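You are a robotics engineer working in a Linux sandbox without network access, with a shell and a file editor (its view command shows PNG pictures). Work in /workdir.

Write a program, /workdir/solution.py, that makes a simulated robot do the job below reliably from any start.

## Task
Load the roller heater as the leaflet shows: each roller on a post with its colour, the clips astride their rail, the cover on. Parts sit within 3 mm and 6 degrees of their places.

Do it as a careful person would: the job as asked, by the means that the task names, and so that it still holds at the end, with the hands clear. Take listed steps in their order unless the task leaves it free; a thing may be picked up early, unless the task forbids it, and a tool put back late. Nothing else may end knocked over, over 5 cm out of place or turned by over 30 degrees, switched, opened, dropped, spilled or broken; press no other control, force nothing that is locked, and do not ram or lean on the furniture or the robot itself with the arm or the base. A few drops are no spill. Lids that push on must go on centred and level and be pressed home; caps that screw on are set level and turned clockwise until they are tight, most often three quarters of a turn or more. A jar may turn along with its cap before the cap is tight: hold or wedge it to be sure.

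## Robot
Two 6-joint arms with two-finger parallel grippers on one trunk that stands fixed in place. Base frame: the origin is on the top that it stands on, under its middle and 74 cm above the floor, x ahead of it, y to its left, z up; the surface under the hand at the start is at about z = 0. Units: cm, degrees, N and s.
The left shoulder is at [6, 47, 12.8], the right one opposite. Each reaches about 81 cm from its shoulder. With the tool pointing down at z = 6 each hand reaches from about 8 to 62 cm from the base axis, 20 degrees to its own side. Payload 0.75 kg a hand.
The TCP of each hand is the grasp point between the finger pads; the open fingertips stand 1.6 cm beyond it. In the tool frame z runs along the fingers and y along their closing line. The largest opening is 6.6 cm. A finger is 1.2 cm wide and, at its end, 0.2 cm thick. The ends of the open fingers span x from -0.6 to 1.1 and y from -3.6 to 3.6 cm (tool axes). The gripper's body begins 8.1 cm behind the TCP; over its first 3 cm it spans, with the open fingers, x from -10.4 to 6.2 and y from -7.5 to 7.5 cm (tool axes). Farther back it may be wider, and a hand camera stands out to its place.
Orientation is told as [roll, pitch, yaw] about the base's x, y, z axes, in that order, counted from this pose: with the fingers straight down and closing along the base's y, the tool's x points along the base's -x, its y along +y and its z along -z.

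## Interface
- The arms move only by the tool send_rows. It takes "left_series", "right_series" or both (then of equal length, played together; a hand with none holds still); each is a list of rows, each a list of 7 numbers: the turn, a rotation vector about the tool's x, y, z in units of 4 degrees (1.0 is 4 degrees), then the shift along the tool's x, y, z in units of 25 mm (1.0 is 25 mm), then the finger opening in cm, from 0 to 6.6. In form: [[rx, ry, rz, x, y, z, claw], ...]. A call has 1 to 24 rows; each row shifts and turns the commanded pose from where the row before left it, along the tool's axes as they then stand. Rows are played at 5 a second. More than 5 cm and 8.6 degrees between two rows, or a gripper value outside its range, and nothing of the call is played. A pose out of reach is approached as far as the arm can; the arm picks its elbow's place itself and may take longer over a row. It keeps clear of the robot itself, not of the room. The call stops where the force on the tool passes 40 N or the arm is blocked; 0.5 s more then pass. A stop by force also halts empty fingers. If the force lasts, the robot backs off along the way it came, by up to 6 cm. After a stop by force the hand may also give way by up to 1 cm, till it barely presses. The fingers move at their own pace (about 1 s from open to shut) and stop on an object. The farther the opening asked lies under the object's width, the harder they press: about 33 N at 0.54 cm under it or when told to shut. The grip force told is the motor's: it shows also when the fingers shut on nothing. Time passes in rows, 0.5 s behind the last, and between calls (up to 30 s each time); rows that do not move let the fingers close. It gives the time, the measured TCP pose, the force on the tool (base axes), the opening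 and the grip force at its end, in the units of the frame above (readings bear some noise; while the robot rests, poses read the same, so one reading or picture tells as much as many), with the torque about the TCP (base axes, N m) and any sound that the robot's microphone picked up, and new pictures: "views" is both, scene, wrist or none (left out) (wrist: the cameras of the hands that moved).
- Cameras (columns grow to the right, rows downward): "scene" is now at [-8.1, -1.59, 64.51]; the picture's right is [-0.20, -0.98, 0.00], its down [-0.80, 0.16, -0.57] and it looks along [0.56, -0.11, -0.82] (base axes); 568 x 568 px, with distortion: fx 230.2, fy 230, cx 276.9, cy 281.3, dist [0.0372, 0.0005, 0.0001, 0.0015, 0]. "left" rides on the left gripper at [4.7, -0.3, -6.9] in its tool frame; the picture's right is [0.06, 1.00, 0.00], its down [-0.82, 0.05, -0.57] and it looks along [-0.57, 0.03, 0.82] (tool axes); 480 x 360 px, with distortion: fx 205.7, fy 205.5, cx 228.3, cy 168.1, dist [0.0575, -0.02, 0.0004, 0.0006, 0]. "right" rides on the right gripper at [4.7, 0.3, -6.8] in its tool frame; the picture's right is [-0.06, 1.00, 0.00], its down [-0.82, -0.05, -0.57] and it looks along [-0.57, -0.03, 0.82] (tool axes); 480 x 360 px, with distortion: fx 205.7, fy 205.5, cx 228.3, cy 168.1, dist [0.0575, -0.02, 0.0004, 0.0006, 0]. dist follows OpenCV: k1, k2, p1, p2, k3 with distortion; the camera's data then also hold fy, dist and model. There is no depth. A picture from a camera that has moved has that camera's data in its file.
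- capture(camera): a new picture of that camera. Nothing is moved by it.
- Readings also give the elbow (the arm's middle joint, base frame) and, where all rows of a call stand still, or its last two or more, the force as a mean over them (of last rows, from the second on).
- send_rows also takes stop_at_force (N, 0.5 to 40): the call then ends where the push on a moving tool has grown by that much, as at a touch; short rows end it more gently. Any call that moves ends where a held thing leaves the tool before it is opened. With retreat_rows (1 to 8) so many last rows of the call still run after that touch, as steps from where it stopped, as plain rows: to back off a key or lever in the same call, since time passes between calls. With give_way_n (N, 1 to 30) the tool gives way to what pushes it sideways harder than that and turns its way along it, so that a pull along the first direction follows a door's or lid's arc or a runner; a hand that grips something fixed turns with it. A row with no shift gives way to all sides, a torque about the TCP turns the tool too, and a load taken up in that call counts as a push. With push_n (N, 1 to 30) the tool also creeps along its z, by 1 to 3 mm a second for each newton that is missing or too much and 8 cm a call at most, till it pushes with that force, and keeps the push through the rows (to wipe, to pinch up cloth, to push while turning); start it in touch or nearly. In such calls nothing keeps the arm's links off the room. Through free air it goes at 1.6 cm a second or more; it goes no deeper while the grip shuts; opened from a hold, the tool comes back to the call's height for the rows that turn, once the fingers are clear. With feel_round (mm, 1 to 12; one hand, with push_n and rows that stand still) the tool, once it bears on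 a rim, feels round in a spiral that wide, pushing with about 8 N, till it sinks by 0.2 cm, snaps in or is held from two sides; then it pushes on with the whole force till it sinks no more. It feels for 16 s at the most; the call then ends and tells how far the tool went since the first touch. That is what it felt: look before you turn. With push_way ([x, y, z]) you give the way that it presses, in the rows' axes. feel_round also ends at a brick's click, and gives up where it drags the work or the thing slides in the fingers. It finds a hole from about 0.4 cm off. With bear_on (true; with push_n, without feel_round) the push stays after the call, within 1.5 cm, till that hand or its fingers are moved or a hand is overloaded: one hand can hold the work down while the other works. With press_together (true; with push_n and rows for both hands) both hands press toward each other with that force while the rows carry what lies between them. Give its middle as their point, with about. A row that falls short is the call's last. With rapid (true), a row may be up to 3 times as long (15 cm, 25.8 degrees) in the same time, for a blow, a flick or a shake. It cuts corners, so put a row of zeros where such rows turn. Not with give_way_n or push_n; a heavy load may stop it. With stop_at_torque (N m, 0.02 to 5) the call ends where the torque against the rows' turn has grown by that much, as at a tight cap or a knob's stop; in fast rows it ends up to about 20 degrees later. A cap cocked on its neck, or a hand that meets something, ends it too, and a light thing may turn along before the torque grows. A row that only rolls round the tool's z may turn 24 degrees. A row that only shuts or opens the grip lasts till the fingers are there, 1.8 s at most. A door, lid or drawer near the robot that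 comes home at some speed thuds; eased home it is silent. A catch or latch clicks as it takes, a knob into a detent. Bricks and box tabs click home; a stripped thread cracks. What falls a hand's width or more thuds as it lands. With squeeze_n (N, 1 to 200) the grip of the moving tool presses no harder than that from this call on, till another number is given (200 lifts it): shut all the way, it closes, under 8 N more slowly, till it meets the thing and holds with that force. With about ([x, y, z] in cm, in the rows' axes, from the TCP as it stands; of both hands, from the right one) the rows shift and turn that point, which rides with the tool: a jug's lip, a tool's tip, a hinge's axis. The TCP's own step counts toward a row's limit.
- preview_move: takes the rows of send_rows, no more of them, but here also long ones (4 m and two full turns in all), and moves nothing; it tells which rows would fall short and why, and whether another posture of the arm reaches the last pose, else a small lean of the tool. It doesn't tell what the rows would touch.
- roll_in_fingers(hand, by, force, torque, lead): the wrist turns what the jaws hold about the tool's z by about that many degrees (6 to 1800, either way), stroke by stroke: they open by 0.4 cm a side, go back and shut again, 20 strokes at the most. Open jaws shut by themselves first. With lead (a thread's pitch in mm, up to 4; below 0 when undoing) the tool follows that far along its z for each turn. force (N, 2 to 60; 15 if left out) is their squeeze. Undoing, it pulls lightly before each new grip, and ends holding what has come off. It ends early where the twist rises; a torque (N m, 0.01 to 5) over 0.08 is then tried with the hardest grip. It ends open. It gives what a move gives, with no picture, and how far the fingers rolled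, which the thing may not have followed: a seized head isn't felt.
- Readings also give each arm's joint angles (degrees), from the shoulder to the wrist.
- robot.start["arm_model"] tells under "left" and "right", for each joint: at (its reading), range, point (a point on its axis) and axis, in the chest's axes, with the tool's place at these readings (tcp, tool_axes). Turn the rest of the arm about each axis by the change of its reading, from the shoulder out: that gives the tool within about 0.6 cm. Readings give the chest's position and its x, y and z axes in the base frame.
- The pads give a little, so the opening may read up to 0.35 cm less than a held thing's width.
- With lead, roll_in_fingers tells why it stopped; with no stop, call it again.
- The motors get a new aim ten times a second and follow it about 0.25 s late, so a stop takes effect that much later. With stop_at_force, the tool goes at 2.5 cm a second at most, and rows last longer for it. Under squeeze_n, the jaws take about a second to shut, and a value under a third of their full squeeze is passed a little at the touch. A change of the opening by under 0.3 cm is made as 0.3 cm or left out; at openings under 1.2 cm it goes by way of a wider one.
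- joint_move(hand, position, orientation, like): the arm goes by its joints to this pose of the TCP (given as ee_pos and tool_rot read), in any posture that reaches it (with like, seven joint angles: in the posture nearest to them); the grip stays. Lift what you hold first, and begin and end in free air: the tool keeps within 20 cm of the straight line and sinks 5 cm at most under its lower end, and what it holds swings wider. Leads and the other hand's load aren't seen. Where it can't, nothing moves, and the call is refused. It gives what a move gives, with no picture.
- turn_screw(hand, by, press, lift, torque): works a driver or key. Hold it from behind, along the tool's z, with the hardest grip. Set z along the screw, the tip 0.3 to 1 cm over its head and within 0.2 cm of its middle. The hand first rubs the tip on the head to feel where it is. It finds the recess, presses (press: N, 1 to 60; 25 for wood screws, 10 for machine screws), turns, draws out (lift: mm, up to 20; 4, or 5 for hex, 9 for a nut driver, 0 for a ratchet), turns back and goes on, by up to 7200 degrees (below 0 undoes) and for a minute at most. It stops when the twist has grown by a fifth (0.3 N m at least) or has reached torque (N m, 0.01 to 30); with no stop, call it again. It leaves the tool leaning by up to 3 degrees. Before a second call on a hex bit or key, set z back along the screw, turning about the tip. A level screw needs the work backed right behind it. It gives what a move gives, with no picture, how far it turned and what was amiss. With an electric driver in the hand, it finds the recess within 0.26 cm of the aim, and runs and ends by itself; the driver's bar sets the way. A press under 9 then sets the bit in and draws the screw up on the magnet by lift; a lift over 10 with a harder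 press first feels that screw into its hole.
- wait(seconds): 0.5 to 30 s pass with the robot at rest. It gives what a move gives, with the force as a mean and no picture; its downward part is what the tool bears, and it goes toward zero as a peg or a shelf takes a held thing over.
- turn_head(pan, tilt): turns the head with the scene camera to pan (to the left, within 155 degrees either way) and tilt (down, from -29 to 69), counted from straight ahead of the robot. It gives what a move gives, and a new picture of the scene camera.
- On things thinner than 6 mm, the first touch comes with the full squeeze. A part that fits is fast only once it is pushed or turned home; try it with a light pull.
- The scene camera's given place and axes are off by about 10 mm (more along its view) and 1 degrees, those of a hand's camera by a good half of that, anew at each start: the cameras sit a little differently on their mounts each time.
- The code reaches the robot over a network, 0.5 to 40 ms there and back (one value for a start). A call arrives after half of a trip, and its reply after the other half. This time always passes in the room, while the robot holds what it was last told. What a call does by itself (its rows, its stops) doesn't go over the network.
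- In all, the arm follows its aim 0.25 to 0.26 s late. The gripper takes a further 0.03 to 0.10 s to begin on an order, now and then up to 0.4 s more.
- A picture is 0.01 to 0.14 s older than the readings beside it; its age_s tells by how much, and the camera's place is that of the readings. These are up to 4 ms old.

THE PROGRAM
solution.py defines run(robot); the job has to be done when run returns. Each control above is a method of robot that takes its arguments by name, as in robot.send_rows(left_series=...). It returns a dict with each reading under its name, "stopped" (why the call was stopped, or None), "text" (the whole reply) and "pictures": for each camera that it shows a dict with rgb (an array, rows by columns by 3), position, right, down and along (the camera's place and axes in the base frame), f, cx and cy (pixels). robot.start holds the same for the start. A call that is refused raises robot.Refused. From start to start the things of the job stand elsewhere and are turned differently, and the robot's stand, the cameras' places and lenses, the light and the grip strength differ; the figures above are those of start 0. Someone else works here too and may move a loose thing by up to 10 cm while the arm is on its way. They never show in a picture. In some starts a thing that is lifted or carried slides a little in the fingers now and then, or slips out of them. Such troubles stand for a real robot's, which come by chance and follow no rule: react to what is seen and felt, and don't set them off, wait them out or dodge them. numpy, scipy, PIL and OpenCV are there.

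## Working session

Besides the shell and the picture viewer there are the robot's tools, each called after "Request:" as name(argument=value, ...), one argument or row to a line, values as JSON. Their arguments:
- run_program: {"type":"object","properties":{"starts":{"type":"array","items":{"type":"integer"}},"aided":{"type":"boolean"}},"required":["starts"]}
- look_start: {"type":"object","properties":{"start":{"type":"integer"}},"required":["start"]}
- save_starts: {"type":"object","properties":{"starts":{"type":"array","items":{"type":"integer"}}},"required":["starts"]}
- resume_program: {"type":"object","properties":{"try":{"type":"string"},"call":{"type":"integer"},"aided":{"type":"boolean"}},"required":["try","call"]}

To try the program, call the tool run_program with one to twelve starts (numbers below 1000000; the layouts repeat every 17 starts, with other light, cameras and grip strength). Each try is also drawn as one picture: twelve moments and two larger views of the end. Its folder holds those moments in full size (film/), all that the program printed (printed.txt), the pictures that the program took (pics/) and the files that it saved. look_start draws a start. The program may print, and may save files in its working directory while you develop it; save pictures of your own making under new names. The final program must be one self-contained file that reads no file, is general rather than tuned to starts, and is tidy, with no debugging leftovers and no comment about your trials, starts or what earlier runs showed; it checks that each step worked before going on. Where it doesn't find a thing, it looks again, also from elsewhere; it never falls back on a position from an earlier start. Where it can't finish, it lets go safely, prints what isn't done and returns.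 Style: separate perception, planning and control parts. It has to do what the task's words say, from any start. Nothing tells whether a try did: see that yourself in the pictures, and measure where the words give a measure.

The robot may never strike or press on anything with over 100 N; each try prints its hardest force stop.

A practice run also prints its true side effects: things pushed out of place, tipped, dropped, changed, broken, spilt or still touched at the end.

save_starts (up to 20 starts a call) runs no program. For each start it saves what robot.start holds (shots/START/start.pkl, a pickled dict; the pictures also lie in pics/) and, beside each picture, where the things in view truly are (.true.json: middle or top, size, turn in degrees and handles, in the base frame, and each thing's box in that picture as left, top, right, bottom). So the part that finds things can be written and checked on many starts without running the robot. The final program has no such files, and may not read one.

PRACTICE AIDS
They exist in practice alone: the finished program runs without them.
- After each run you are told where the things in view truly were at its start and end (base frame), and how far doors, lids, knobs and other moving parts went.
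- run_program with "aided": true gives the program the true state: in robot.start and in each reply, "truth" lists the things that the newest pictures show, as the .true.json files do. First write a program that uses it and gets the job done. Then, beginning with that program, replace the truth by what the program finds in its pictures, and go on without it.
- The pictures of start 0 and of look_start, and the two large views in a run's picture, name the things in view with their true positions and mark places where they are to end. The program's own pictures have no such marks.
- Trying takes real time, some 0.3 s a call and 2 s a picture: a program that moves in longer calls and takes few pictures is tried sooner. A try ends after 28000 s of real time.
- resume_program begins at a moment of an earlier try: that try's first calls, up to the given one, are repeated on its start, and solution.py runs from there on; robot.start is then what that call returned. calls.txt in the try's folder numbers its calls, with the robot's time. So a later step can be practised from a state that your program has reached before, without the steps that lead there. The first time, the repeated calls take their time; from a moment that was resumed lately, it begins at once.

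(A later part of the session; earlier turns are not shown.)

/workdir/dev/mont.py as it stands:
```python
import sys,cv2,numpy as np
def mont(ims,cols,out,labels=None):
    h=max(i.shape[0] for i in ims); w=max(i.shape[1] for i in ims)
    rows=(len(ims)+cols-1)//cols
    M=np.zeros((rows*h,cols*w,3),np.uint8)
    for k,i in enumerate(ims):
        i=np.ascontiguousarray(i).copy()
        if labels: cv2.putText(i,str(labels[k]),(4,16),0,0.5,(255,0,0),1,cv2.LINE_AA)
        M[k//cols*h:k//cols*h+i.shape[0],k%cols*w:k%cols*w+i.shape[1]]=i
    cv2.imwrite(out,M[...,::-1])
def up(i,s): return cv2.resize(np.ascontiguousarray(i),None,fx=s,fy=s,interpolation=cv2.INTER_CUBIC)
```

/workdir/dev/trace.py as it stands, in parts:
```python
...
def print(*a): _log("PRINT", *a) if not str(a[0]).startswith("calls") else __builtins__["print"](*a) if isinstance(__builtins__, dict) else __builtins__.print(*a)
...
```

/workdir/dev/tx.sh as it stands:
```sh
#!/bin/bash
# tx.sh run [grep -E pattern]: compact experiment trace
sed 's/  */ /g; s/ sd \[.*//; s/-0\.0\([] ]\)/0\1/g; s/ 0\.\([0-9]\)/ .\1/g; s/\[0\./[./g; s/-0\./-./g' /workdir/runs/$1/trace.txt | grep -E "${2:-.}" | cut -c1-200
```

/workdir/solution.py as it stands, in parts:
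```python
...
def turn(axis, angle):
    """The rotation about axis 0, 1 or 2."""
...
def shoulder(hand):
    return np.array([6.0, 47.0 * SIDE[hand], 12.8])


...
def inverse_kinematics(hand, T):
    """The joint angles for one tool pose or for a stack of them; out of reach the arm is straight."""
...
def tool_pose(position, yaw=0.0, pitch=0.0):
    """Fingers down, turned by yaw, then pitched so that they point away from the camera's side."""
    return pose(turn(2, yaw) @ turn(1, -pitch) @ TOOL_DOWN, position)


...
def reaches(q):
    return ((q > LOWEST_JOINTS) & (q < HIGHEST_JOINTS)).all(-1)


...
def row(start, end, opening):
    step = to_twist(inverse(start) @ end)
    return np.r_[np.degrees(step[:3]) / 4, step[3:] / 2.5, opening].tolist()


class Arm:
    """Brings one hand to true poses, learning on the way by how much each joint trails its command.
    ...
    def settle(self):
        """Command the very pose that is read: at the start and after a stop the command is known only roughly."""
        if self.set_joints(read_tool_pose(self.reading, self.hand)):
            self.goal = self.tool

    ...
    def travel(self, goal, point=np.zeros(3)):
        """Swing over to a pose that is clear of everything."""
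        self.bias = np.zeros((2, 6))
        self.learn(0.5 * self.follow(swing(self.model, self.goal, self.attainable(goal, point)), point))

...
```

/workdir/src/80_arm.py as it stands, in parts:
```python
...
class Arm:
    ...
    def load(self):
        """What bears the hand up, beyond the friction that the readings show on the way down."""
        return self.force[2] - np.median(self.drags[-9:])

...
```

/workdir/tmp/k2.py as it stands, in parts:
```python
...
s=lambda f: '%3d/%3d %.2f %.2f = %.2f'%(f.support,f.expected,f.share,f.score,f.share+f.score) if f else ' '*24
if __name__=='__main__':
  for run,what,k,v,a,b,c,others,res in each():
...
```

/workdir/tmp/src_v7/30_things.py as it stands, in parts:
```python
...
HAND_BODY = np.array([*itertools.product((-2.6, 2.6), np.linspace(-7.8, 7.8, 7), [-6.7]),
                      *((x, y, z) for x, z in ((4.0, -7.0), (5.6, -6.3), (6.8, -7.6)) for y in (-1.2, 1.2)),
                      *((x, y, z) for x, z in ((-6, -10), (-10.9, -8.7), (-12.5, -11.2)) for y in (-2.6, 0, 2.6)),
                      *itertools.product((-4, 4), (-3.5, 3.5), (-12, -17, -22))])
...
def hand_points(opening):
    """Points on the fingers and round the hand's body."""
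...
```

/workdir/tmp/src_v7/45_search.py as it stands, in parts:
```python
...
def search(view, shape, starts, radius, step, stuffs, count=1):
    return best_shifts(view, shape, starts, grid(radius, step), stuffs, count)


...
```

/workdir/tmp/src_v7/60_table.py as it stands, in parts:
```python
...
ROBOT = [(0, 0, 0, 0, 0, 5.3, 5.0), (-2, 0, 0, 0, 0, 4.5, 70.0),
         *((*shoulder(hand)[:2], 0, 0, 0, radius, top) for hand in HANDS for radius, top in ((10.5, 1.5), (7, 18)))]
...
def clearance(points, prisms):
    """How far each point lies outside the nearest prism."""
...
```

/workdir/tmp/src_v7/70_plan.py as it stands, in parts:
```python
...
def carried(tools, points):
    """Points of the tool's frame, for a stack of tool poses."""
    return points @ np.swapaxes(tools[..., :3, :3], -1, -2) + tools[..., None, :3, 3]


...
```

Request:
run_program(
  starts=[78,77,81,82,68,76],
)

```text
start 78: the program ran to its end; ended at 760 s after 655 calls; force stops 0; side effects: none; picture: runs/033_start78/film.png
truly, at the start (base frame, cm): roller heater middle [30.2, 1.6, 4.8], turned -8.0 degrees; large roller middle [43.3, 37.4, 3.7], turned -42.0 degrees; large roller middle [33.6, 22.6, 3.7], turned -46.0 degrees; large roller middle [32.8, 29.0, 3.7], turned -90.0 degrees; large roller middle [26.3, 36.5, 3.7], turned -90.0 degrees; medium roller middle [45.1, 25.7, 3.7], turned -139.0 degrees; medium roller middle [35.8, 37.0, 3.7], turned -90.0 degrees; medium roller middle [23.3, 20.9, 3.7], turned -53.0 degrees; small roller middle [50.4, 43.4, 3.1], turned 75.0 degrees; small roller middle [44.9, 31.9, 3.7], turned 80.0 degrees; small roller middle [28.2, 25.9, 3.7], turned -108.0 degrees; roller clip middle [32.4, -23.0, 2.5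], turned 100.0 degrees; roller clip middle [41.5, -13.7, 1.9], turned 147.0 degrees; roller clip middle [26.8, -35.5, 2.5], turned -90.0 degrees; roller clip middle [18.4, -43.4, 1.9], turned -9.0 degrees; clear roller cover middle [43.4, -32.5, 5.7], turned -90.0 degrees
truly, at the end (base frame, cm): roller heater middle [30.2, 1.5, 4.8], turned -8.0 degrees; large roller middle [35.5, 4.2, 8.1], turned 31.0 degrees; large roller middle [30.6, 5.0, 8.1], turned -90.0 degrees; large roller middle [25.6, 5.7, 8.1], turned -118.0 degrees; large roller middle [20.6, 6.5, 8.1], turned -159.0 degrees; medium roller middle [22.9, -1.3, 8.1], turned -87.0 degrees; medium roller middle [19.2, -0.8, 8.1], turned -179.0 degrees; medium roller middle [26.7, -1.9, 8.1], turned -63.0 degrees; small roller middle [30.2, -2.3, 8.1], turned 67.0 degrees; small roller middle [36.4, -3.2, 8.1], turned 51.0 degrees; small roller middle [33.2, -2.8, 8.1], turned -109.0 degrees; roller clip middle [41.2, 4.5, 6.9], turned 172.0 degrees; roller clip middle [39.9, -4.4, 6.9], turned 172.0 degrees; roller clip middle [40.3, -1.4, 6.9], turned 173.0 degrees; roller clip middle [18.4, -43.4, 1.9], turned -9.0 degrees; clear roller cover middle [43.4, -32.5, 5.7], turned -90.0 degrees
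calls 655 | 421 SETBACK a clip has moved | 424 SETBACK a clip has moved | 427 SETBACK a clip has moved | 528 SETBACK a clip has moved | 596 SETBACK the right arm stopped short: out of reach | 623 SETBACK the right arm stopped short: out of reach | 640 SETBACK the right arm stopped short: out of reach | 646 SETBACK the right arm stopped short: out of reach | 652 SETBACK the right arm stopped short: out of reach

start 77: the program ran to its end; ended at 1019 s after 848 calls; force stops 0; side effects: none; picture: runs/033_start77/film.png
truly, at the start (base frame, cm): roller heater middle [24.3, -14.8, 4.8], turned 9.0 degrees; large roller middle [47.7, 24.7, 3.7], turned -102.0 degrees; large roller middle [27.3, 3.9, 3.1], turned 96.0 degrees; large roller middle [27.9, 19.7, 3.7], turned -7.0 degrees; large roller middle [28.1, 28.4, 3.7], turned -102.0 degrees; medium roller middle [46.0, 16.4, 3.7], turned -102.0 degrees; medium roller middle [37.5, 26.9, 3.7], turned -102.0 degrees; medium roller middle [31.5, -1.5, 3.1], turned 16.0 degrees; small roller middle [43.7, 10.1, 3.7], turned -129.0 degrees; small roller middle [42.6, 21.7, 3.7], turned -98.0 degrees; small roller middle [40.0, 0.6, 3.1], turned -27.0 degrees; roller clip middle [24.1, -31.8, 2.5], turned -125.0 degrees; roller clip middle [32.0, -37.5, 2.5], turned -153.0 degrees; roller clip middle [19.2, -54.2, 1.9], turned -88.0 degrees; roller clip middle [24.9, -41.9, 2.5], turned -11.0 degrees; clear roller cover middle [43.4, -42.5, 5.7], turned -90.0 degrees
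truly, at the end (base frame, cm): roller heater middle [24.3, -14.8, 4.8], turned 9.0 degrees; large roller middle [23.6, -11.4, 8.1], turned 172.0 degrees; large roller middle [18.6, -12.1, 8.1], turned 106.0 degrees; large roller middle [28.5, -10.6, 8.1], turned -36.0 degrees; large roller middle [13.7, -12.9, 8.1], turned -99.0 degrees; medium roller middle [18.2, -19.5, 8.1], turned -164.0 degrees; medium roller middle [22.0, -18.9, 8.1], turned -114.0 degrees; medium roller middle [14.5, -20.2, 8.1], turned 47.0 degrees; small roller middle [31.6, -17.4, 8.1], turned 143.0 degrees; small roller middle [25.4, -18.4, 8.1], turned 170.0 degrees; small roller middle [28.5, -17.9, 8.1], turned -27.0 degrees; roller clip middle [33.9, -8.7, 6.9], turned 10.0 degrees; roller clip middle [35.3, -17.4, 7.0], turned 8.0 degrees; roller clip middle [34.8, -14.6, 6.9], turned 11.0 degrees; roller clip middle [34.3, -11.6, 6.9], turned 9.0 degrees; clear roller cover middle [24.3, -14.7, 9.4], turned 9.0 degrees
calls 848 | 703 SETBACK the right arm stopped short: out of reach | 728 SETBACK the right arm stopped short: out of reach | 753 SETBACK the right arm stopped short: out of reach

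start 81: the program ran to its end; ended at 1120 s after 970 calls; force stops 1, the hardest at 40 N; side effects: none; picture: runs/033_start81/film.png
truly, at the start (base frame, cm): roller heater middle [32.7, 0.8, 4.8], turned 148.0 degrees; large roller middle [46.1, 33.2, 3.7], turned -39.0 degrees; large roller middle [40.3, 22.5, 3.7], turned 7.0 degrees; large roller middle [32.8, 29.0, 3.7], turned -90.0 degrees; large roller middle [26.3, 36.5, 3.7], turned -90.0 degrees; medium roller middle [49.4, 26.3, 3.7], turned 44.0 degrees; medium roller middle [35.8, 37.0, 3.7], turned -90.0 degrees; medium roller middle [24.3, 18.0, 3.7], turned -179.0 degrees; small roller middle [40.8, 40.3, 3.7], turned -95.0 degrees; small roller middle [47.0, 18.6, 3.7], turned 167.0 degrees; small roller middle [23.3, 26.2, 3.7], turned -173.0 degrees; roller clip middle [25.7, -26.4, 2.5], turned -2.0 degrees; roller clip middle [33.3, -21.5, 2.5], turned 4.0 degrees; roller clip middle [26.9, -33.9, 2.5], turned -94.0 degrees; roller clip middle [23.9, -42.9, 2.5], turned -45.0 degrees; clear roller cover middle [43.4, -32.5, 5.7], turned -90.0 degrees
truly, at the end (base frame, cm): roller heater middle [31.8, 0.7, 4.8], turned 151.0 degrees; large roller middle [34.6, -4.9, 8.1], turned -46.0 degrees; large roller middle [30.3, -2.4, 8.1], turned -44.0 degrees; large roller middle [25.9, 0.0, 8.1], turned -80.0 degrees; large roller middle [38.9, -7.3, 8.1], turned 152.0 degrees; medium roller middle [39.6, 0.7, 8.1], turned 14.0 degrees; medium roller middle [36.3, 2.5, 8.1], turned -169.0 degrees; medium roller middle [42.8, -1.1, 8.1], turned -169.0 degrees; small roller middle [33.3, 4.3, 8.1], turned -115.0 degrees; small roller middle [27.8, 7.4, 8.1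], turned 165.0 degrees; small roller middle [30.6, 5.8, 8.1], turned 169.0 degrees; roller clip middle [25.0, 9.9, 7.7], turned -29.0 degrees; roller clip middle [20.5, 2.0, 6.9], turned -30.0 degrees; roller clip middle [22.0, 4.6, 6.9], turned -30.0 degrees; roller clip middle [23.5, 7.2, 6.9], turned -30.0 degrees; clear roller cover middle [31.9, 0.8, 9.4], turned -29.0 degrees
calls 970 | 500 SETBACK the right arm stopped short: stopped (right hand): the force on the tool passe | 522 SETBACK the clip has shifted in the hand | 526 SETBACK the clip has shifted in the hand | 538 SETBACK the right arm stopped short: out of reach

start 82: the program ran to its end; ended at 784 s after 714 calls; force stops 0; side effects: none; picture: runs/033_start82/film.png
truly, at the start (base frame, cm): roller heater middle [32.8, -2.8, 4.8], turned -2.0 degrees; large roller middle [46.3, 33.7, 3.7], turned 19.0 degrees; large roller middle [40.1, 23.0, 3.7], turned 22.0 degrees; large roller middle [38.6, 11.7, 3.1], turned -163.0 degrees; large roller middle [26.3, 36.5, 3.7], turned -90.0 degrees; medium roller middle [46.4, 25.7, 3.7], turned 14.0 degrees; medium roller middle [35.8, 37.0, 3.7], turned -90.0 degrees; medium roller middle [33.0, 11.8, 3.1], turned -91.0 degrees; small roller middle [46.4, 18.0, 3.7], turned -173.0 degrees; small roller middle [39.8, 30.0, 3.7], turned -90.0 degrees; small roller middle [32.7, 21.2, 3.7], turned -90.0 degrees; roller clip middle [23.6, -22.9, 2.5], turned 165.0 degrees; roller clip middle [32.7, -21.6, 2.5], turned -151.0 degrees; roller clip middle [26.8, -35.5, 2.5], turned -90.0 degrees; roller clip middle [24.3, -39.8, 2.5], turned 144.0 degrees; clear roller cover middle [43.4, -32.5, 5.7], turned -90.0 degrees
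truly, at the end (base frame, cm): roller heater middle [32.8, -2.7, 4.8], turned -2.0 degrees; large roller middle [32.7, 0.8, 8.1], turned -74.0 degrees; large roller middle [37.7, 0.6, 8.1], turned 51.0 degrees; large roller middle [27.6, 0.9, 8.1], turned -154.0 degrees; large roller middle [22.6, 1.1, 8.1], turned -152.0 degrees; medium roller middle [22.1, -6.3, 8.1], turned 14.0 degrees; medium roller middle [29.6, -6.4, 8.1], turned -122.0 degrees; medium roller middle [25.9, -6.3, 8.1], turned -79.0 degrees; small roller middle [36.2, -6.7, 8.1], turned -175.0 degrees; small roller middle [39.4, -6.7, 8.1], turned -100.0 degrees; small roller middle [33.2, -6.5, 8.1], turned -63.0 degrees; roller clip middle [43.3, 1.4, 6.9], turned 179.0 degrees; roller clip middle [43.0, -7.5, 6.9], turned 179.0 degrees; roller clip middle [43.1, -4.4, 6.9], turned -2.0 degrees; roller clip middle [43.2, -1.5, 6.9], turned 178.0 degrees; clear roller cover middle [32.7, -2.7, 9.4], turned -2.0 degrees
calls 714 | 425 SETBACK a clip is not where it was | 680 SETBACK a cover has moved

start 68: the program ran to its end; ended at 1018 s after 883 calls; force stops 0; side effects: none; picture: runs/033_start68/film.png
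truly, at the start (base frame, cm): roller heater middle [23.9, -9.5, 4.8], turned 87.0 degrees; large roller middle [48.6, 26.2, 3.7], turned 151.0 degrees; large roller middle [38.9, 1.2, 3.1], turned -33.0 degrees; large roller middle [32.8, 19.0, 3.7], turned -90.0 degrees; large roller middle [26.3, 26.5, 3.7], turned -90.0 degrees; medium roller middle [47.5, 16.0, 3.7], turned 78.0 degrees; medium roller middle [35.8, 27.0, 3.7], turned -90.0 degrees; medium roller middle [28.5, 11.0, 3.7], turned 177.0 degrees; small roller middle [39.6, 22.2, 3.7], turned -90.0 degrees; small roller middle [26.9, 21.9, 3.7], turned -180.0 degrees; small roller middle [28.1, 17.5, 3.7], turned -15.0 degrees; roller clip middle [29.8, -33.5, 2.5], turned -94.0 degrees; roller clip middle [30.5, -39.8, 2.5], turned 21.0 degrees; roller clip middle [26.8, -45.5, 2.5], turned -90.0 degrees; roller clip middle [26.8, -51.5, 2.5], turned -90.0 degrees; clear roller cover middle [43.4, -42.5, 5.7], turned -90.0 degrees
truly, at the end (base frame, cm): roller heater middle [23.6, -9.5, 4.8], turned 88.0 degrees; large roller middle [20.3, -4.6, 8.1], turned 99.0 degrees; large roller middle [19.9, -19.6, 8.1], turned -64.0 degrees; large roller middle [20.1, -9.6, 8.1], turned -141.0 degrees; large roller middle [20.0, -14.6, 8.1], turned -108.0 degrees; medium roller middle [27.1, -20.2, 8.1], turned 14.0 degrees; medium roller middle [27.2, -16.4, 8.1], turned -172.0 degrees; medium roller middle [27.3, -12.6, 8.1], turned 164.0 degrees; small roller middle [27.4, -9.1, 8.1], turned -99.0 degrees; small roller middle [27.5, -6.1, 8.1], turned 179.0 degrees; small roller middle [27.6, -2.9, 8.1], turned -46.0 degrees; roller clip middle [28.4, 0.7, 6.9], turned -92.0 degrees; roller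 clip middle [22.4, 0.9, 6.9], turned -92.0 degrees; roller clip middle [25.6, 0.8, 7.0], turned -92.0 degrees; roller clip middle [19.5, 1.0, 6.9], turned -92.0 degrees; clear roller cover middle [23.6, -9.6, 9.4], turned -92.0 degrees
calls 883 | 548 SETBACK a clip has moved

start 76: the program ran to its end; ended at 749 s after 676 calls; force stops 0; side effects: none; picture: runs/033_start76/film.png
truly, at the start (base frame, cm): roller heater middle [29.6, -3.5, 4.8], turned 9.0 degrees; large roller middle [41.5, 35.1, 3.7], turned -83.0 degrees; large roller middle [40.5, 23.8, 3.7], turned -154.0 degrees; large roller middle [31.6, 27.3, 3.7], turned -36.0 degrees; large roller middle [26.3, 36.5, 3.7], turned -90.0 degrees; medium roller middle [49.0, 21.4, 3.7], turned 6.0 degrees; medium roller middle [35.8, 37.0, 3.7], turned -90.0 degrees; medium roller middle [28.2, 18.5, 3.7], turned -112.0 degrees; small roller middle [52.7, 36.5, 3.1], turned -46.0 degrees; small roller middle [26.1, 30.2, 3.7], turned 38.0 degrees; small roller middle [28.0, 9.2, 3.1], turned 87.0 degrees; roller clip middle [31.3, -24.4, 2.5], turned -114.0 degrees; roller clip middle [24.5, -28.3, 2.5], turned -12.0 degrees; roller clip middle [26.8, -35.3, 2.5], turned 5.0 degrees; roller clip middle [26.0, -43.3, 2.5], turned -91.0 degrees; clear roller cover middle [42.7, -34.5, 5.7], turned -91.0 degrees
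truly, at the end (base frame, cm): roller heater middle [29.5, -3.6, 4.8], turned 9.0 degrees; large roller middle [18.9, -1.8, 8.1], turned 157.0 degrees; large roller middle [23.9, -0.9, 8.1], turned 145.0 degrees; large roller middle [33.7, 0.6, 8.1], turned -56.0 degrees; large roller middle [28.8, -0.2, 8.1], turned -171.0 degrees; medium roller middle [19.7, -9.1, 8.1], turned -23.0 degrees; medium roller middle [27.2, -7.9, 8.1], turned -143.0 degrees; medium roller middle [23.4, -8.4, 8.1], turned -105.0 degrees; small roller middle [30.6, -7.3, 8.1], turned -125.0 degrees; small roller middle [33.7, -6.8, 8.1], turned 69.0 degrees; small roller middle [36.8, -6.3, 8.1], turned 70.0 degrees; roller clip middle [40.5, -6.4, 6.9], turned 8.0 degrees; roller clip middle [39.1, 2.4, 6.9], turned 9.0 degrees; roller clip middle [39.6, -0.5, 6.9], turned 9.0 degrees; roller clip middle [40.0, -3.5, 6.9], turned 9.0 degrees; clear roller cover middle [29.6, -3.6, 9.4], turned -171.0 degrees
calls 676 | 544 SETBACK a clip has moved
```

```bash
cd /workdir && dev/tx.sh 033_start78 'PLAN|SETB|STOP|REFUS|SITS|find clip|standing|lowered' | awk '$1>=410' | cut -c1-170; python3 - <<'EOF'
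import pickle,re
for run in ('033_start78','033_start77','033_start81'):
    st,calls=pickle.load(open(f'runs/{run}/calls.pkl','rb'))
    for k,c in enumerate(calls):
        if not isinstance(c[2],str) and 'out of reach' in c[2]['text']:
            t=c[2]['text']; print(run,k+1,c[2]['right_ee_pos'],c[2]['right_tool_rot'],c[2]['right_joint angles'],c[2]['right_gripper_width'],re.search(r'out of reach.*',t)[0][40:200])
EOF
```

```text
 418 SITS 7 [-.1 .5 0][.00 -.02 -.04]
 418 PLAN ('right', 'clip', '[41.3 -13.8 2.4]', 'grasp', 3, 'pitch 24', 'slot', 12, '[10.4 1.5 5.0]', 'tilt 0', 'cost 3.7')
 421 find clip 171/195 s0.93 at [41.90 -13.43 .07] yaw 146.0 tilt .1 d [.1 0 99.9][.69 -.22 -.43]
 421 SETBACK a clip has moved
 422 PLAN ('right', 'clip', '[27.3 -35.2 2.0]', 'grasp', 2, 'pitch 16', 'slot', 12, '[10.4 1.5 5.0]', 'tilt 0', 'cost 3.8')
 424 find clip 88/113 s0.73 at [27.17 -35.25 .18] yaw -179.7 tilt .1 d [-.1 -.1 90.4][-.00 .11 .07]
 424 SETBACK a clip has moved
 425 PLAN ('right', 'clip', '[27.2 -35.3 2.1]', 'grasp', 3, 'pitch 24', 'slot', 13, '[10.4 4.5 5.0]', 'tilt 0', 'cost 5.3')
 427 find clip 103/152 s0.90 at [27.29 -35.13 .47] yaw -90.6 tilt .3 d [.2 .3 89.1][-.13 -.12 .29]
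 427 SETBACK a clip has moved
 428 PLAN ('right', 'clip', '[27.3 -35.1 2.4]', 'grasp', 2, 'pitch 16', 'slot', 11, '[10.4 -1.5 5.0]', 'tilt 0', 'cost 5.5')
 430 find clip 103/141 s0.83 at [27.20 -35.31 .54] yaw -90.5 tilt .1 d [.0 0 .1][.18 -.07 .06]
 437 find clip 96/139 s0.82 at [27.24 -35.38 .65] yaw -90.3 tilt .0 d [0 0 .3][.07 .04 .11]
 442 PLAN ('right', 'clip', 'held', 'grasp', 0, 'pitch 16', 'slot', 11, '[10.4 -1.5 5.0]', 'tilt 0', 'cost 4.2')
 479 SITS 11 [-.1 2.9 1.5][-.03 .03 .10]
 479 PLAN ('right', 'clip', '[41.9 -13.4 2.0]', 'grasp', 1, 'pitch 8', 'slot', 10, '[10.4 -4.5 5.0]', 'tilt 0', 'cost 4.0')
 481 find clip 108/136 s0.87 at [41.89 -13.37 -.23] yaw 149.2 tilt .3 d [0 -.3 3.3][.05 -.05 -.30]
 488 find clip 105/142 s0.91 at [41.90 -13.56 .06] yaw 147.1 tilt .2 d [-.2 0 -2.2][-.09 .15 .29]
 493 PLAN ('right', 'clip', 'held', 'grasp', 0, 'pitch 8', 'slot', 10, '[10.4 -4.5 5.0]', 'tilt 0', 'cost 2.5')
 526 SITS 10 [-2.0 -.7 -.7][.03 -.01 .00]
 526 PLAN ('right', 'clip', '[32.6 -22.7 2.4]', 'grasp', 2, 'pitch 16', 'slot', 12, '[10.4 1.5 5.0]', 'tilt 0', 'cost 6.4')
 528 find clip 112/147 s0.87 at [32.82 -22.88 .39] yaw 100.3 tilt .1 d [-.1 .0 91.4][.14 -.21 -.11]
 528 SETBACK a clip has moved
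 529 PLAN ('right', 'clip', '[32.8 -22.9 2.3]', 'grasp', 3, 'pitch 24', 'slot', 13, '[10.4 4.5 5.0]', 'tilt 0', 'cost 4.7')
 531 find clip 136/155 s0.90 at [32.83 -22.77 .36] yaw 101.1 tilt .1 d [.0 -.1 .8][.10 -.03 -.03]
 538 find clip 124/147 s0.93 at [32.83 -22.85 .57] yaw 100.4 tilt .2 d [-.2 -.1 -.7][-.08 .02 .21]
 543 PLAN ('right', 'clip', 'held', 'grasp', 0, 'pitch 24', 'slot', 13, '[10.4 4.5 5.0]', 'tilt 0', 'cost 4.0')
 583 SITS 13 [-1.5 -.5 -.4][.03 -.09 .05]
 583 PLAN ('right', 'clip', '[18.8 -43.0 2.4]', 'grasp', 20, 'pitch 15', 'slot', None, '[14.0 -10.0 .0]', 'tilt 0', 'cost 10.6')
 585 find clip 158/167 s0.93 at [18.83 -43.03 .08] yaw -8.7 tilt .2 d [0 .2 -1.3][.03 -.03 -.42]
 592 find clip 109/122 s0.94 at [18.88 -43.15 -.05] yaw -9.7 tilt .1 d [-.1 -.1 -1.1][.06 -.11 -.13]
 596 SETBACK the right arm stopped short: out of reach
 610 standing clip [18.8 -43.0]0.06
 610 PLAN ('right', 'clip', '[18.8 -43.0 2.4]', 'grasp', 20, 'pitch 15', 'slot', None, '[14.0 -10.0 .0]', 'tilt 0', 'cost 13.1')
 612 find clip 156/167 s0.93 at [18.82 -43.04 .17] yaw -9.3 tilt .1 d [0 .1 -2.9][.02 .01 -.33]
 619 find clip 110/122 s0.95 at [18.85 -43.14 -.06] yaw -9.4 tilt .1 d [0 0 -.1][.05 -.10 -.23]
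 623 SETBACK the right arm stopped short: out of reach
 637 standing clip [18.8 -43.0]0.06
 637 PLAN ('right', 'clip', '[18.8 -43.0 2.4]', 'grasp', 54, 'pitch 35', 'slot', None, '[14.0 -10.0 .0]', 'tilt 0', 'cost 12.9')
 640 SETBACK the right arm stopped short: out of reach
 642 PLAN ('right', 'clip', '[18.8 -43.0 2.4]', 'grasp', 61, 'pitch 35', 'slot', None, '[14.0 -10.0 .0]', 'tilt 0', 'cost 15.3')
 646 SETBACK the right arm stopped short: out of reach
 648 PLAN ('right', 'clip', '[18.8 -43.0 2.4]', 'grasp', 54, 'pitch 35', 'slot', None, '[14.0 -10.0 .0]', 'tilt 0', 'cost 15.4')
 652 SETBACK the right arm stopped short: out of reach
033_start78 596 [18.94, -43.92, 3.6] [-3.0, 16.1, -10.6] [9.4, -17.0, 0.0, 150.1, 3.0, 63.2, 17.9] 4.05 rm can: row 1 (row 1: the arm would meet the robot's body; short by 0.5 cm and 0.0 degrees)
033_start78 623 [18.94, -43.89, 3.6] [-2.9, 16.2, -9.8] [9.6, -16.9, 0.0, 150.0, 2.9, 63.2, 17.3] 4.21 rm can: row 1 (row 1: the arm would meet the robot's body; short by 0.4 cm and 0.0 degrees)
033_start78 640 [19.23, -42.45, 9.9] [-2.9, 37.1, 81.2] [49.7, -16.1, 0.0, 141.8, -21.0, 86.2, -25.0] 4.21 rm can: row 1 (row 1: the arm would meet the robot's body; short by 0.9 cm and 0.0 degrees)
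033_start78 646 [19.19, -42.95, 10.32] [2.2, -36.6, -99.3] [47.9, -17.6, 0.0, 141.8, -20.8, 86.9, 153.4] 4.21 rm can: row 1 (row 1: the arm would meet the robot's body; short by 0.9 cm and 0.0 degrees)
033_start78 652 [19.43, -42.39, 9.74] [-2.8, 37.1, 81.2] [49.3, -15.5, 0.0, 141.6, -21.1, 85.6, -25.2] 4.19 rm can: row 1 (row 1: the arm would meet the robot's body; short by 0.7 cm and 0.0 degrees)
033_start77 703 [19.51, -53.97, 5.31] [0.1, 0.2, 8.5] [-27.1, -29.8, 0.0, 153.2, -0.1, 56.9, -35.6] 3.44 rm can: row 1 (row 1: the arm would meet the robot's body; short by 0.4 cm and 0.0 degrees)
033_start77 728 [19.44, -53.97, 5.37] [0.2, 0.2, 9.2] [-27.6, -30.1, 0.0, 153.2, 0.1, 57.2, -36.8] 3.5 rm can: row 1 (row 1: the arm would meet the robot's body; short by 0.4 cm and 0.0 degrees)
033_start77 753 [19.49, -54.01, 5.36] [0.2, 0.5, 9.2] [-27.3, -29.7, 0.0, 153.0, -0.2, 57.2, -36.4] 3.5 rm can: row 1 (row 1: the arm would meet the robot's body; short by 0.4 cm and 0.0 degrees)
033_start81 538 [12.28, -4.15, 5.28] [-16.1, -40.4, 59.0] [97.9, 14.7, 0.0, 118.2, -61.8, 43.5, 90.5] 1.7 rm can: row 1 (row 1: the arm would meet the robot's body; short by 0.5 cm and 0.0 degrees)
```

```bash
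cd /workdir && cat src/*.py > solution.py && cat >> solution.py <<'EOF'


def run(robot):
    arm = Arm(robot, "right")
    arm.travel(tool_pose((28, -45, 24)))
    arm.settle()
    def long_row(a, b):
        return row(a, b, 4.0)
    for T in (tool_pose((18.9, -43.9, 3.0), -10, -16), tool_pose((18.9, -43.9, 3.0), -10, -30), tool_pose((14, -47, 3.0), 90, 0)):
        r = robot.preview_move(right_series=[long_row(arm.command, T)])
        print({k: v for k, v in r.items() if k != 'pictures'}); print()
    Ts = [arm.command, tool_pose((18.9, -43.9, 3.0), -10, -16), tool_pose((28, -43.9, 3.0), -10, -30), tool_pose((14, -47, 3.0), 90, 0), tool_pose((12, -47, 3.0), 90, 0), tool_pose((30, -47, 3.0), 90, 0)]
    r = robot.preview_move(right_series=[long_row(a, b) for a, b in zip(Ts, Ts[1:])])
    print(r['text'])
EOF
```

```text
(no output)
```

Request:
run_program(
  starts=[78],
  aided=true,
)

```text
start 78: the program ran to its end; ended at 2 s after 6 calls; force stops 0; side effects: none; picture: runs/034_start78/film.png
truly, at the start (base frame, cm): roller heater middle [30.2, 1.6, 4.8], turned -8.0 degrees; large roller middle [43.3, 37.4, 3.7], turned -42.0 degrees; large roller middle [33.6, 22.6, 3.7], turned -46.0 degrees; large roller middle [32.8, 29.0, 3.7], turned -90.0 degrees; large roller middle [26.3, 36.5, 3.7], turned -90.0 degrees; medium roller middle [45.1, 25.7, 3.7], turned -139.0 degrees; medium roller middle [35.8, 37.0, 3.7], turned -90.0 degrees; medium roller middle [23.3, 20.9, 3.7], turned -53.0 degrees; small roller middle [50.4, 43.4, 3.1], turned 75.0 degrees; small roller middle [44.9, 31.9, 3.7], turned 80.0 degrees; small roller middle [28.2, 25.9, 3.7], turned -108.0 degrees; roller clip middle [32.4, -23.0, 2.5],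 turned 100.0 degrees; roller clip middle [41.5, -13.7, 1.9], turned 147.0 degrees; roller clip middle [26.8, -35.5, 2.5], turned -90.0 degrees; roller clip middle [18.4, -43.4, 1.9], turned -9.0 degrees; clear roller cover middle [43.4, -32.5, 5.7], turned -90.0 degrees
truly, at the end (base frame, cm): roller heater middle [30.2, 1.6, 4.8], turned -8.0 degrees; large roller middle [43.3, 37.4, 3.7], turned -42.0 degrees; large roller middle [33.6, 22.6, 3.7], turned -46.0 degrees; large roller middle [32.8, 29.0, 3.7], turned -90.0 degrees; large roller middle [26.3, 36.5, 3.7], turned -90.0 degrees; medium roller middle [45.1, 25.7, 3.7], turned -139.0 degrees; medium roller middle [35.8, 37.0, 3.7], turned -90.0 degrees; medium roller middle [23.3, 20.9, 3.7], turned -53.0 degrees; small roller middle [50.4, 43.4, 3.1], turned 75.0 degrees; small roller middle [44.9, 31.9, 3.7], turned 80.0 degrees; small roller middle [28.2, 25.9, 3.7], turned -108.0 degrees; roller clip middle [32.4, -23.0, 2.5], turned 100.0 degrees; roller clip middle [41.5, -13.7, 1.9], turned 147.0 degrees; roller clip middle [26.8, -35.5, 2.5], turned -90.0 degrees; roller clip middle [18.4, -43.4, 1.9], turned -9.0 degrees; clear roller cover middle [43.4, -32.5, 5.7], turned -90.0 degrees
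e reaches the last pose from here)", 'right hand would fall short': "row 1 (row 1: the arm would meet the robot's body; short by 9.0 cm and 33.0 degrees; no clear posture reaches the last pose from here)", 'truth': [{'name': 'roller heater', 'centre': [30.2, 1.6, 4.8], 'size': [27.0, 15.0, 9.6], 'yaw': -8.0, 'tilt': 0, 'foot_top_z': [0.0, 9.6]}, {'name': 'large roller', 'centre': [43.3, 37.4, 3.7], 'size': [3.7, 3.7, 6.2], 'yaw': -42.0, 'tilt': 0, 'foot_top_z': [0.6, 6.8]}, {'name': 'large roller', 'centre': [33.6, 22.6, 3.7], 'size': [3.7, 3.7, 6.2], 'yaw': -46.0, 'tilt': 0, 'foot_top_z': [0.6, 6.8]}, {'name': 'large roller', 'centre': [32.8, 29.0, 3.7], 'size': [3.7, 3.7, 6.2], 'yaw': -90.0, 'tilt': 0, 'foot_top_z': [0.6, 6.8]}, {'name': 'large roller', 'centre': [26.3, 36.5, 3.7], 'size': [3.7, 3.7, 6.2], 'yaw': -90.0, 'tilt': 0, 'foot_top_z': [0.6, 6.8]}, {'name': 'medium roller', 'centre': [45.1, 25.7, 3.7], 'size': [2.9, 2.9, 6.2], 'yaw': -139.0, 'tilt': 0, 'foot_top_z': [0.6, 6.8]}, {'name': 'medium roller', 'centre': [35.8, 37.0, 3.7], 'size': [2.9, 2.9, 6.2], 'yaw': -90.0, 'tilt': 0, 'foot_top_z': [0.6, 6.8]}, {'name': 'medium roller', 'centre': [23.3, 20.9, 3.7], 'size': [2.9, 2.9, 6.2], 'yaw': -53.0, 'tilt': 0, 'foot_top_z': [0.6, 6.8]}, {'name': 'small roller', 'centre': [50.4, 43.4, 3.1], 'size': [2.3, 2.3, 6.2], 'yaw': 75.0, 'tilt': 0, 'foot_top_z': [0.0, 6.2]}, {'name': 'small roller', 'centre': [44.9, 31.9, 3.7], 'size': [2.3, 2.3, 6.2], 'yaw': 80.0, 'tilt': 0, 'foot_top_z': [0.6, 6.8]}, {'name': 'small roller', 'centre': [28.2, 25.9, 3.7], 'size': [2.3, 2.3, 6.2], 'yaw': -108.0, 'tilt': 0, 'foot_top_z': [0.6, 6.8]}, {'name': 'roller clip', 'centre': [32.4, -23.0, 2.5], 'size': [2.5, 2.4, 3.8], 'yaw': 100.0, 'tilt': 0, 'foot_top_z': [0.6, 4.4]}, {'name':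 'roller clip', 'centre': [41.5, -13.7, 1.9], 'size': [2.5, 2.4, 3.8], 'yaw': 147.0, 'tilt': 0, 'foot_top_z': [0.0, 3.8]}, {'name': 'roller clip', 'centre': [26.8, -35.5, 2.5], 'size': [2.5, 2.4, 3.8], 'yaw': -90.0, 'tilt': 0, 'foot_top_z': [0.6, 4.4]}, {'name': 'roller clip', 'centre': [18.4, -43.4, 1.9], 'size': [2.5, 2.4, 3.8], 'yaw': -9.0, 'tilt': 0, 'foot_top_z': [0.0, 3.8]}, {'name': 'clear roller cover', 'centre': [43.4, -32.5, 5.7], 'size': [26.6, 14.6, 10.2], 'yaw': -90.0, 'tilt': 0, 'foot_top_z': [0.6, 10.8]}]}

right hand would fall short: row 1, 3, 4, 5 (row 1: the arm would meet the robot's body; short by 1.0 cm and 1.0 degrees; another posture of the arm reaches the last pose)
```

```bash
cd /workdir && sed "s/'truth'.*//" runs/034_start78/printed.txt
```

```text
{'stopped': None, 'text': "right hand would fall short: row 1 (row 1: the arm would meet the robot's body; short by 1.0 cm and 1.0 degrees; no clear posture reaches the last pose from here; it does with the tool turned by [-14.0, 3.0, 4.0] degrees about the base axes)", 'right hand would fall short': "row 1 (row 1: the arm would meet the robot's body; short by 1.0 cm and 1.0 degrees; no clear posture reaches the last pose from here; it does with the tool turned by [-14.0, 3.0, 4.0] degrees about the base axes)", 

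{'stopped': None, 'text': 'every row is in reach', 'every row is in reach': '', 

{'stopped': None, 'text': "right hand would fall short: row 1 (row 1: the arm would meet the robot's body; short by 9.0 cm and 33.0 degrees; no clear posture reaches the last pose from here)", 'right hand would fall short': "row 1 (row 1: the arm would meet the robot's body; short by 9.0 cm and 33.0 degrees; no clear posture reaches the last pose from here)", 

right hand would fall short: row 1, 3, 4, 5 (row 1: the arm would meet the robot's body; short by 1.0 cm and 1.0 degrees; another posture of the arm reaches the last pose)
```

```bash
cd /workdir && cat src/*.py > solution.py && cat >> solution.py <<'EOF'


def run(robot):
    import re, pickle
    arm = Arm(robot, "right")
    Arm(robot, "left").travel(tool_pose((24, 45, 26)))
    arm.travel(tool_pose((32, -35, 22)))
    arm.settle()
    rng, out = np.random.default_rng(0), []
    while len(out) < 1100:
        mast = len(out) % 3 == 2
        centre = np.zeros(3) if mast else shoulder("right") * [1, 1, 0]
        bearing = rng.uniform(-80, 40) if mast else rng.uniform(-45, 95)
        z, yaw, pitch = rng.choice([rng.uniform(1.5, 7), rng.uniform(7, 24)]), rng.uniform(-180, 180), rng.uniform(-35, 35)
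        d = turn(2, bearing)[:, 0]
        Ts = [tool_pose(centre + r * d + z * Z, yaw, pitch) for r in np.r_[30, 26, 24, 22.5, np.arange(21.25, 6.9, -0.75)]]
        q = inverse_kinematics("right", np.array(Ts))
        if not reaches(q[:12]).all():
            continue
        Ts = [arm.command] + Ts
        text = robot.preview_move(right_series=[row(a, b, 4.0) for a, b in zip(Ts, Ts[1:])])["text"]
        out.append((mast, np.array(Ts[1:]), text))
    pickle.dump(out, open("probe.pkl", "wb"))
EOF
```

```text
(no output)
```

Request:
run_program(
  starts=[78],
  aided=true,
)

```text
start 78: the program ran to its end; ended at 14 s after 1103 calls; force stops 0; side effects: none; picture: runs/035_start78/film.png
truly, at the start (base frame, cm): roller heater middle [30.2, 1.6, 4.8], turned -8.0 degrees; large roller middle [43.3, 37.4, 3.7], turned -42.0 degrees; large roller middle [33.6, 22.6, 3.7], turned -46.0 degrees; large roller middle [32.8, 29.0, 3.7], turned -90.0 degrees; large roller middle [26.3, 36.5, 3.7], turned -90.0 degrees; medium roller middle [45.1, 25.7, 3.7], turned -139.0 degrees; medium roller middle [35.8, 37.0, 3.7], turned -90.0 degrees; medium roller middle [23.3, 20.9, 3.7], turned -53.0 degrees; small roller middle [50.4, 43.4, 3.1], turned 75.0 degrees; small roller middle [44.9, 31.9, 3.7], turned 80.0 degrees; small roller middle [28.2, 25.9, 3.7], turned -108.0 degrees; roller clip middle [32.4, -23.0, 2.5], turned 100.0 degrees; roller clip middle [41.5, -13.7, 1.9], turned 147.0 degrees; roller clip middle [26.8, -35.5, 2.5], turned -90.0 degrees; roller clip middle [18.4, -43.4, 1.9], turned -9.0 degrees; clear roller cover middle [43.4, -32.5, 5.7], turned -90.0 degrees
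truly, at the end (base frame, cm): roller heater middle [30.2, 1.6, 4.8], turned -8.0 degrees; large roller middle [43.3, 37.4, 3.7], turned -42.0 degrees; large roller middle [33.6, 22.6, 3.7], turned -46.0 degrees; large roller middle [32.8, 29.0, 3.7], turned -90.0 degrees; large roller middle [26.3, 36.5, 3.7], turned -90.0 degrees; medium roller middle [45.1, 25.7, 3.7], turned -139.0 degrees; medium roller middle [35.8, 37.0, 3.7], turned -90.0 degrees; medium roller middle [23.3, 20.9, 3.7], turned -53.0 degrees; small roller middle [50.4, 43.4, 3.1], turned 75.0 degrees; small roller middle [44.9, 31.9, 3.7], turned 80.0 degrees; small roller middle [28.2, 25.9, 3.7], turned -108.0 degrees; roller clip middle [32.4, -23.0, 2.5], turned 100.0 degrees; roller clip middle [41.5, -13.7, 1.9], turned 147.0 degrees; roller clip middle [26.8, -35.5, 2.5], turned -90.0 degrees; roller clip middle [18.4, -43.4, 1.9], turned -9.0 degrees; clear roller cover middle [43.4, -32.5, 5.7], turned -90.0 degrees
```

```bash
cd /workdir && cat > tmp/g1.py <<'EOF'
import sys; sys.path.insert(0,'dev')
from load import *
import re
from collections import Counter
D=pickle.load(open('runs/035_start78/probe.pkl','rb'))
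def parse():
    out=[]
    for mast,Ts,text in D:
        m=re.search(r'\(row (\d+): (.*?);',text)
        out.append((mast,Ts,int(m[1])-1 if m else None,m[2] if m else 'ok'))
    return out
if __name__=='__main__':
    P=parse()
    print(Counter((m,re.sub(r'[-\d.]+','N',w)) for m,_,_,w in P))
    print(Counter((m,k) for m,_,k,w in P if 'body' in w))
    for mast in (False,True):
        g=[]
        for m,Ts,k,w in P:
            if m==mast and 'body' in w and k>0:
                mid=(Ts[k]+Ts[k-1])/2; g.append(clearance(carried(mid,HAND_BODY),ROBOT).min())
        print(mast,len(g),np.percentile(g,[1,10,25,50,75,90,99]).round(1))
EOF
python3 tmp/g1.py
```

```text
Counter({(False, "the arm would meet the robot's body"): 476, (False, 'ok'): 194, (True, "the arm would meet the robot's body"): 177, (True, 'ok'): 124, (True, 'joint N at its end (N is at the shoulder)'): 65, (False, 'joint N at its end (N is at the shoulder)'): 60, (False, "the arm can't take that pose from this posture"): 3, (False, 'joint N, N at its end (N is at the shoulder)'): 1})
Counter({(False, 11): 66, (False, 13): 61, (False, 10): 51, (False, 12): 45, (False, 14): 38, (True, 21): 35, (False, 15): 30, (False, 16): 30, (True, 23): 29, (True, 19): 28, (False, 22): 28, (True, 22): 25, (True, 20): 24, (False, 20): 23, (False, 21): 23, (False, 9): 18, (False, 23): 18, (False, 19): 14, (False, 17): 13, (False, 8): 8, (True, 17): 7, (False, 18): 7, (True, 18): 6, (True, 16): 4, (True, 12): 4, (True, 15): 4, (True, 13): 3, (False, 7): 3, (True, 10): 2, (True, 8): 2, (True, 14): 2, (True, 9): 1, (True, 11): 1})
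False 476 [-3.1 -0.8  0.5  1.7  2.7  3.8  5.2]
True 177 [-4.3 -3.4 -2.7 -1.6 -0.5  0.4  3.4]
```

```bash
cd /workdir && cat > tmp/g2.py <<'EOF'
import sys; sys.path.insert(0,'dev'); sys.path.insert(0,'tmp')
from g1 import *
P=parse(); S=shoulder('right')
rows=[]
for m,Ts,k,w in P:
    if m: continue
    T=Ts[0]; b=np.degrees(np.arctan2(T[1,3]-S[1],T[0,3]-S[0]))
    Rr=turn(2,-b)@T[:3,:3]
    yaw=np.degrees(np.arctan2(-Rr[1,0],-Rr[0,0])); lean=np.degrees(np.arcsin(-Rr[0,2]))
    if 'body' in w and k>0:
        mid=(Ts[k]+Ts[k-1])/2; r=np.hypot(*(mid[:2,3]-S[:2])); g=clearance(carried(mid,HAND_BODY),ROBOT); gf=clearance(carried(mid,hand_points(4.0)[len(HAND_BODY):]),ROBOT).min()
        rows.append((b,T[2,3],yaw,lean,r,g.min(),g.argmin(),gf,inverse_kinematics('right',mid)[2]))
R=np.array(rows)
print(R[np.argsort(-R[:,5])][:45].round(1)); print(R[np.argsort(R[:,5])][:25].round(1))
print(np.c_[np.arange(len(HAND_BODY)),HAND_BODY].round(1).tolist())
EOF
python3 tmp/g2.py
```

```text
[[ -25.6    1.9  -42.7   24.8   14.9    5.8    7.     1.7  142.4]
 [  65.5    4.6  -44.7   23.5   14.9    5.5    7.     2.   141.4]
 [  20.2    5.6   31.4   24.8   14.9    5.4   19.     2.7  140.7]
 [  21.9    9.5   41.3   25.3   14.1    5.4   13.     4.5  137.9]
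 [  36.1    6.4  -33.4   23.8   14.9    5.3   18.     3.3  140.4]
 [ -27.7    6.8  -31.6   23.4   14.9    5.1   18.     3.7  140.3]
 [  51.7    6.8  -38.4   20.4   14.9    5.    18.     3.6  141.6]
 [  11.3    8.9   23.6   28.7   14.1    5.    19.     4.9  137.5]
 [  74.9   20.   -65.2  -11.6    7.4    4.9   16.     0.1  139.6]
 [ -17.1   19.7  -33.1  -22.6    8.1    4.7   16.     0.3  142.2]
 [   4.2    2.4  -48.5   20.7   14.9    4.7    7.     1.7  144.2]
 [  43.     2.9  -44.1   15.5   15.6    4.7    7.     2.4  146.2]
 [  45.     2.5  -19.6   31.5   13.4    4.6   18.     0.7  142.8]
 [  33.7    4.7  -31.4   24.6   14.1    4.6   18.     1.8  142.9]
 [ -35.2    3.9   36.6   18.5   14.9    4.6   19.     2.   145.3]
 [ -33.7    2.    98.4   -3.8   19.4    4.6   13.     4.   150.1]
 [   5.9    3.2  -43.4   17.9   14.9    4.5    7.     1.8  145.9]
 [  -9.2    5.    -6.8   31.4   13.4    4.5   18.     2.   141.5]
 [ -31.     1.6  -98.4   -4.4   19.4    4.5    0.     4.   149.9]
 [ -31.9    2.6   52.5   17.2   15.6    4.5   13.     2.2  144.7]
 [   8.     2.2   36.5    6.9   16.4    4.4   19.     2.8  150.9]
 [  75.4   19.8 -115.8  -12.9    7.4    4.4   23.     0.2  140.6]
 [ -24.4   19.4   48.9  -18.     8.1    4.4   16.    -0.2  141.9]
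 [   9.     4.9   48.7   18.7   14.9    4.3   13.     2.1  143.8]
 [ -34.1    5.1  -46.7   17.8   14.9    4.3    7.     2.2  144.2]
 [ -35.4    2.9   45.2    9.6   16.4    4.3   13.     3.   148.5]
 [  28.6   17.4  107.3   -7.7    8.1    4.2    2.    -1.4  143.3]
 [   1.7   16.9  -94.5   -1.6    7.4    4.2    0.    -2.   143. ]
 [  55.7    5.2    4.6   33.5   12.6    4.1   19.     2.1  141.9]
 [  16.7    2.   -54.8   19.1   14.9    4.1    7.     1.5  144.6]
 [ -34.1    3.6   -9.1   33.6   12.6    4.1   18.     0.8  142.9]
 [ -36.4    4.8 -124.6   12.9   16.4    4.1    0.     3.3  144.4]
 [  60.2    5.4  -31.1   21.7   14.1    4.1   18.     2.3  143.8]
 [  87.8    3.2    8.7   33.3   12.6    4.1   19.     0.7  143.3]
 [  31.2    2.8  -43.2   11.3   15.6    4.1    7.     2.3  148.9]
 [ -39.3    4.9  123.3   16.2   15.6    4.    28.     2.7  143.3]
 [  17.1   18.5  -23.8  -21.3    8.1    4.    16.    -0.2  144.2]
 [ -31.2    1.7   49.4   10.3   16.4    4.    13.     2.5  148.9]
 [   2.6    1.6  120.8   15.9   15.6    3.9    6.     2.   145.3]
 [  57.1    2.2  122.1   15.8   15.6    3.9    6.     2.1  145.3]
 [ -14.2    4.7  -46.4   12.2   15.6    3.9    7.     2.6  146.6]
 [ -27.1    2.6  -58.3   15.7   15.6    3.9    7.     2.2  145.1]
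 [ -21.7    2.   -83.5   -2.5   18.6    3.9    0.     3.5  151.2]
 [ -39.3    2.6  -82.2   -3.3   18.6    3.9    0.     3.6  151. ]
 [ -26.6    3.2  -39.3   -1.6   17.1    3.8    7.     3.4  153.7]]
[[  73.     3.2 -158.3   -1.2   14.9   -3.9   26.     2.4  157.2]
 [ -39.     9.4  156.6  -17.1   13.4   -3.8   25.     1.   157.9]
 [  52.7   10.2   10.2  -19.7   10.4   -3.8   17.    -1.2  159.5]
 [  79.5    7.2 -154.1   -6.2   14.1   -3.3   23.     2.5  155.6]
 [ -18.3    3.2 -154.6   -1.4   14.9   -3.2   26.     2.4  157.3]
 [  13.3    6.2 -155.7   -5.6   14.9   -3.1   23.     3.5  155.8]
 [  44.3   11.    14.6  -20.     8.9   -3.    16.    -2.5  158.5]
 [  40.4    8.9 -162.4   -9.8   12.6   -2.5   23.     1.5  156.2]
 [   8.4    5.6 -153.8    5.8   14.1   -2.4   23.     2.5  151.7]
 [  56.6    9.5   28.8  -21.9   11.9   -2.4   19.    -1.4  160.7]
 [ -43.2   10.8  -26.   -24.4   12.6   -2.3   18.    -0.6  159.1]
 [ -39.3    8.5  -20.7  -12.1   12.6   -2.2   18.     0.9  157.8]
 [  75.4   11.3 -138.5  -21.4   12.6   -2.1    0.    -1.3  156.8]
 [ -35.9   13.5  -26.9  -30.4   12.6   -2.1   18.    -1.1  156.6]
 [  26.8    5.7   -1.4   -8.1   12.6   -2.1   18.     2.3  160.7]
 [ -14.3    9.6   12.4   -4.6   11.1   -2.1   17.     0.7  154.3]
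 [  15.8    8.5  130.9  -10.    13.4   -2.     6.     0.2  155.9]
 [  94.3   10.1   42.5  -15.9   13.4   -1.9   13.    -0.2  156. ]
 [   4.3   11.6   65.5  -12.    10.4   -1.9   12.    -2.3  153.7]
 [  50.8    9.3 -144.4   -7.3   11.9   -1.8   23.    -0.4  155.2]
 [   6.3   11.   143.1  -17.3   11.9   -1.8    5.    -1.5  156.2]
 [  36.4   12.1   -8.7  -18.5    8.1   -1.8   16.    -2.7  156.2]
 [ -28.4    5.2  149.7   -4.9   15.6   -1.7   28.     3.4  155.7]
 [  33.9   10.2  118.5   -5.3   11.1   -1.7    5.    -1.7  153.4]
 [  51.8    3.9 -146.1    9.3   13.4   -1.7   23.     1.3  153.1]]
[[0.0, -2.6, -7.8, -6.7], [1.0, -2.6, -5.2, -6.7], [2.0, -2.6, -2.6, -6.7], [3.0, -2.6, 0.0, -6.7], [4.0, -2.6, 2.6, -6.7], [5.0, -2.6, 5.2, -6.7], [6.0, -2.6, 7.8, -6.7], [7.0, 2.6, -7.8, -6.7], [8.0, 2.6, -5.2, -6.7], [9.0, 2.6, -2.6, -6.7], [10.0, 2.6, 0.0, -6.7], [11.0, 2.6, 2.6, -6.7], [12.0, 2.6, 5.2, -6.7], [13.0, 2.6, 7.8, -6.7], [14.0, 4.0, -1.2, -7.0], [15.0, 4.0, 1.2, -7.0], [16.0, 5.6, -1.2, -6.3], [17.0, 5.6, 1.2, -6.3], [18.0, 6.8, -1.2, -7.6], [19.0, 6.8, 1.2, -7.6], [20.0, -6.0, -2.6, -10.0], [21.0, -6.0, 0.0, -10.0], [22.0, -6.0, 2.6, -10.0], [23.0, -10.9, -2.6, -8.7], [24.0, -10.9, 0.0, -8.7], [25.0, -10.9, 2.6, -8.7], [26.0, -12.5, -2.6, -11.2], [27.0, -12.5, 0.0, -11.2], [28.0, -12.5, 2.6, -11.2], [29.0, -4.0, -3.5, -12.0], [30.0, -4.0, -3.5, -17.0], [31.0, -4.0, -3.5, -22.0], [32.0, -4.0, 3.5, -12.0], [33.0, -4.0, 3.5, -17.0], [34.0, -4.0, 3.5, -22.0], [35.0, 4.0, -3.5, -12.0], [36.0, 4.0, -3.5, -17.0], [37.0, 4.0, -3.5, -22.0], [38.0, 4.0, 3.5, -12.0], [39.0, 4.0, 3.5, -17.0], [40.0, 4.0, 3.5, -22.0]]
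```

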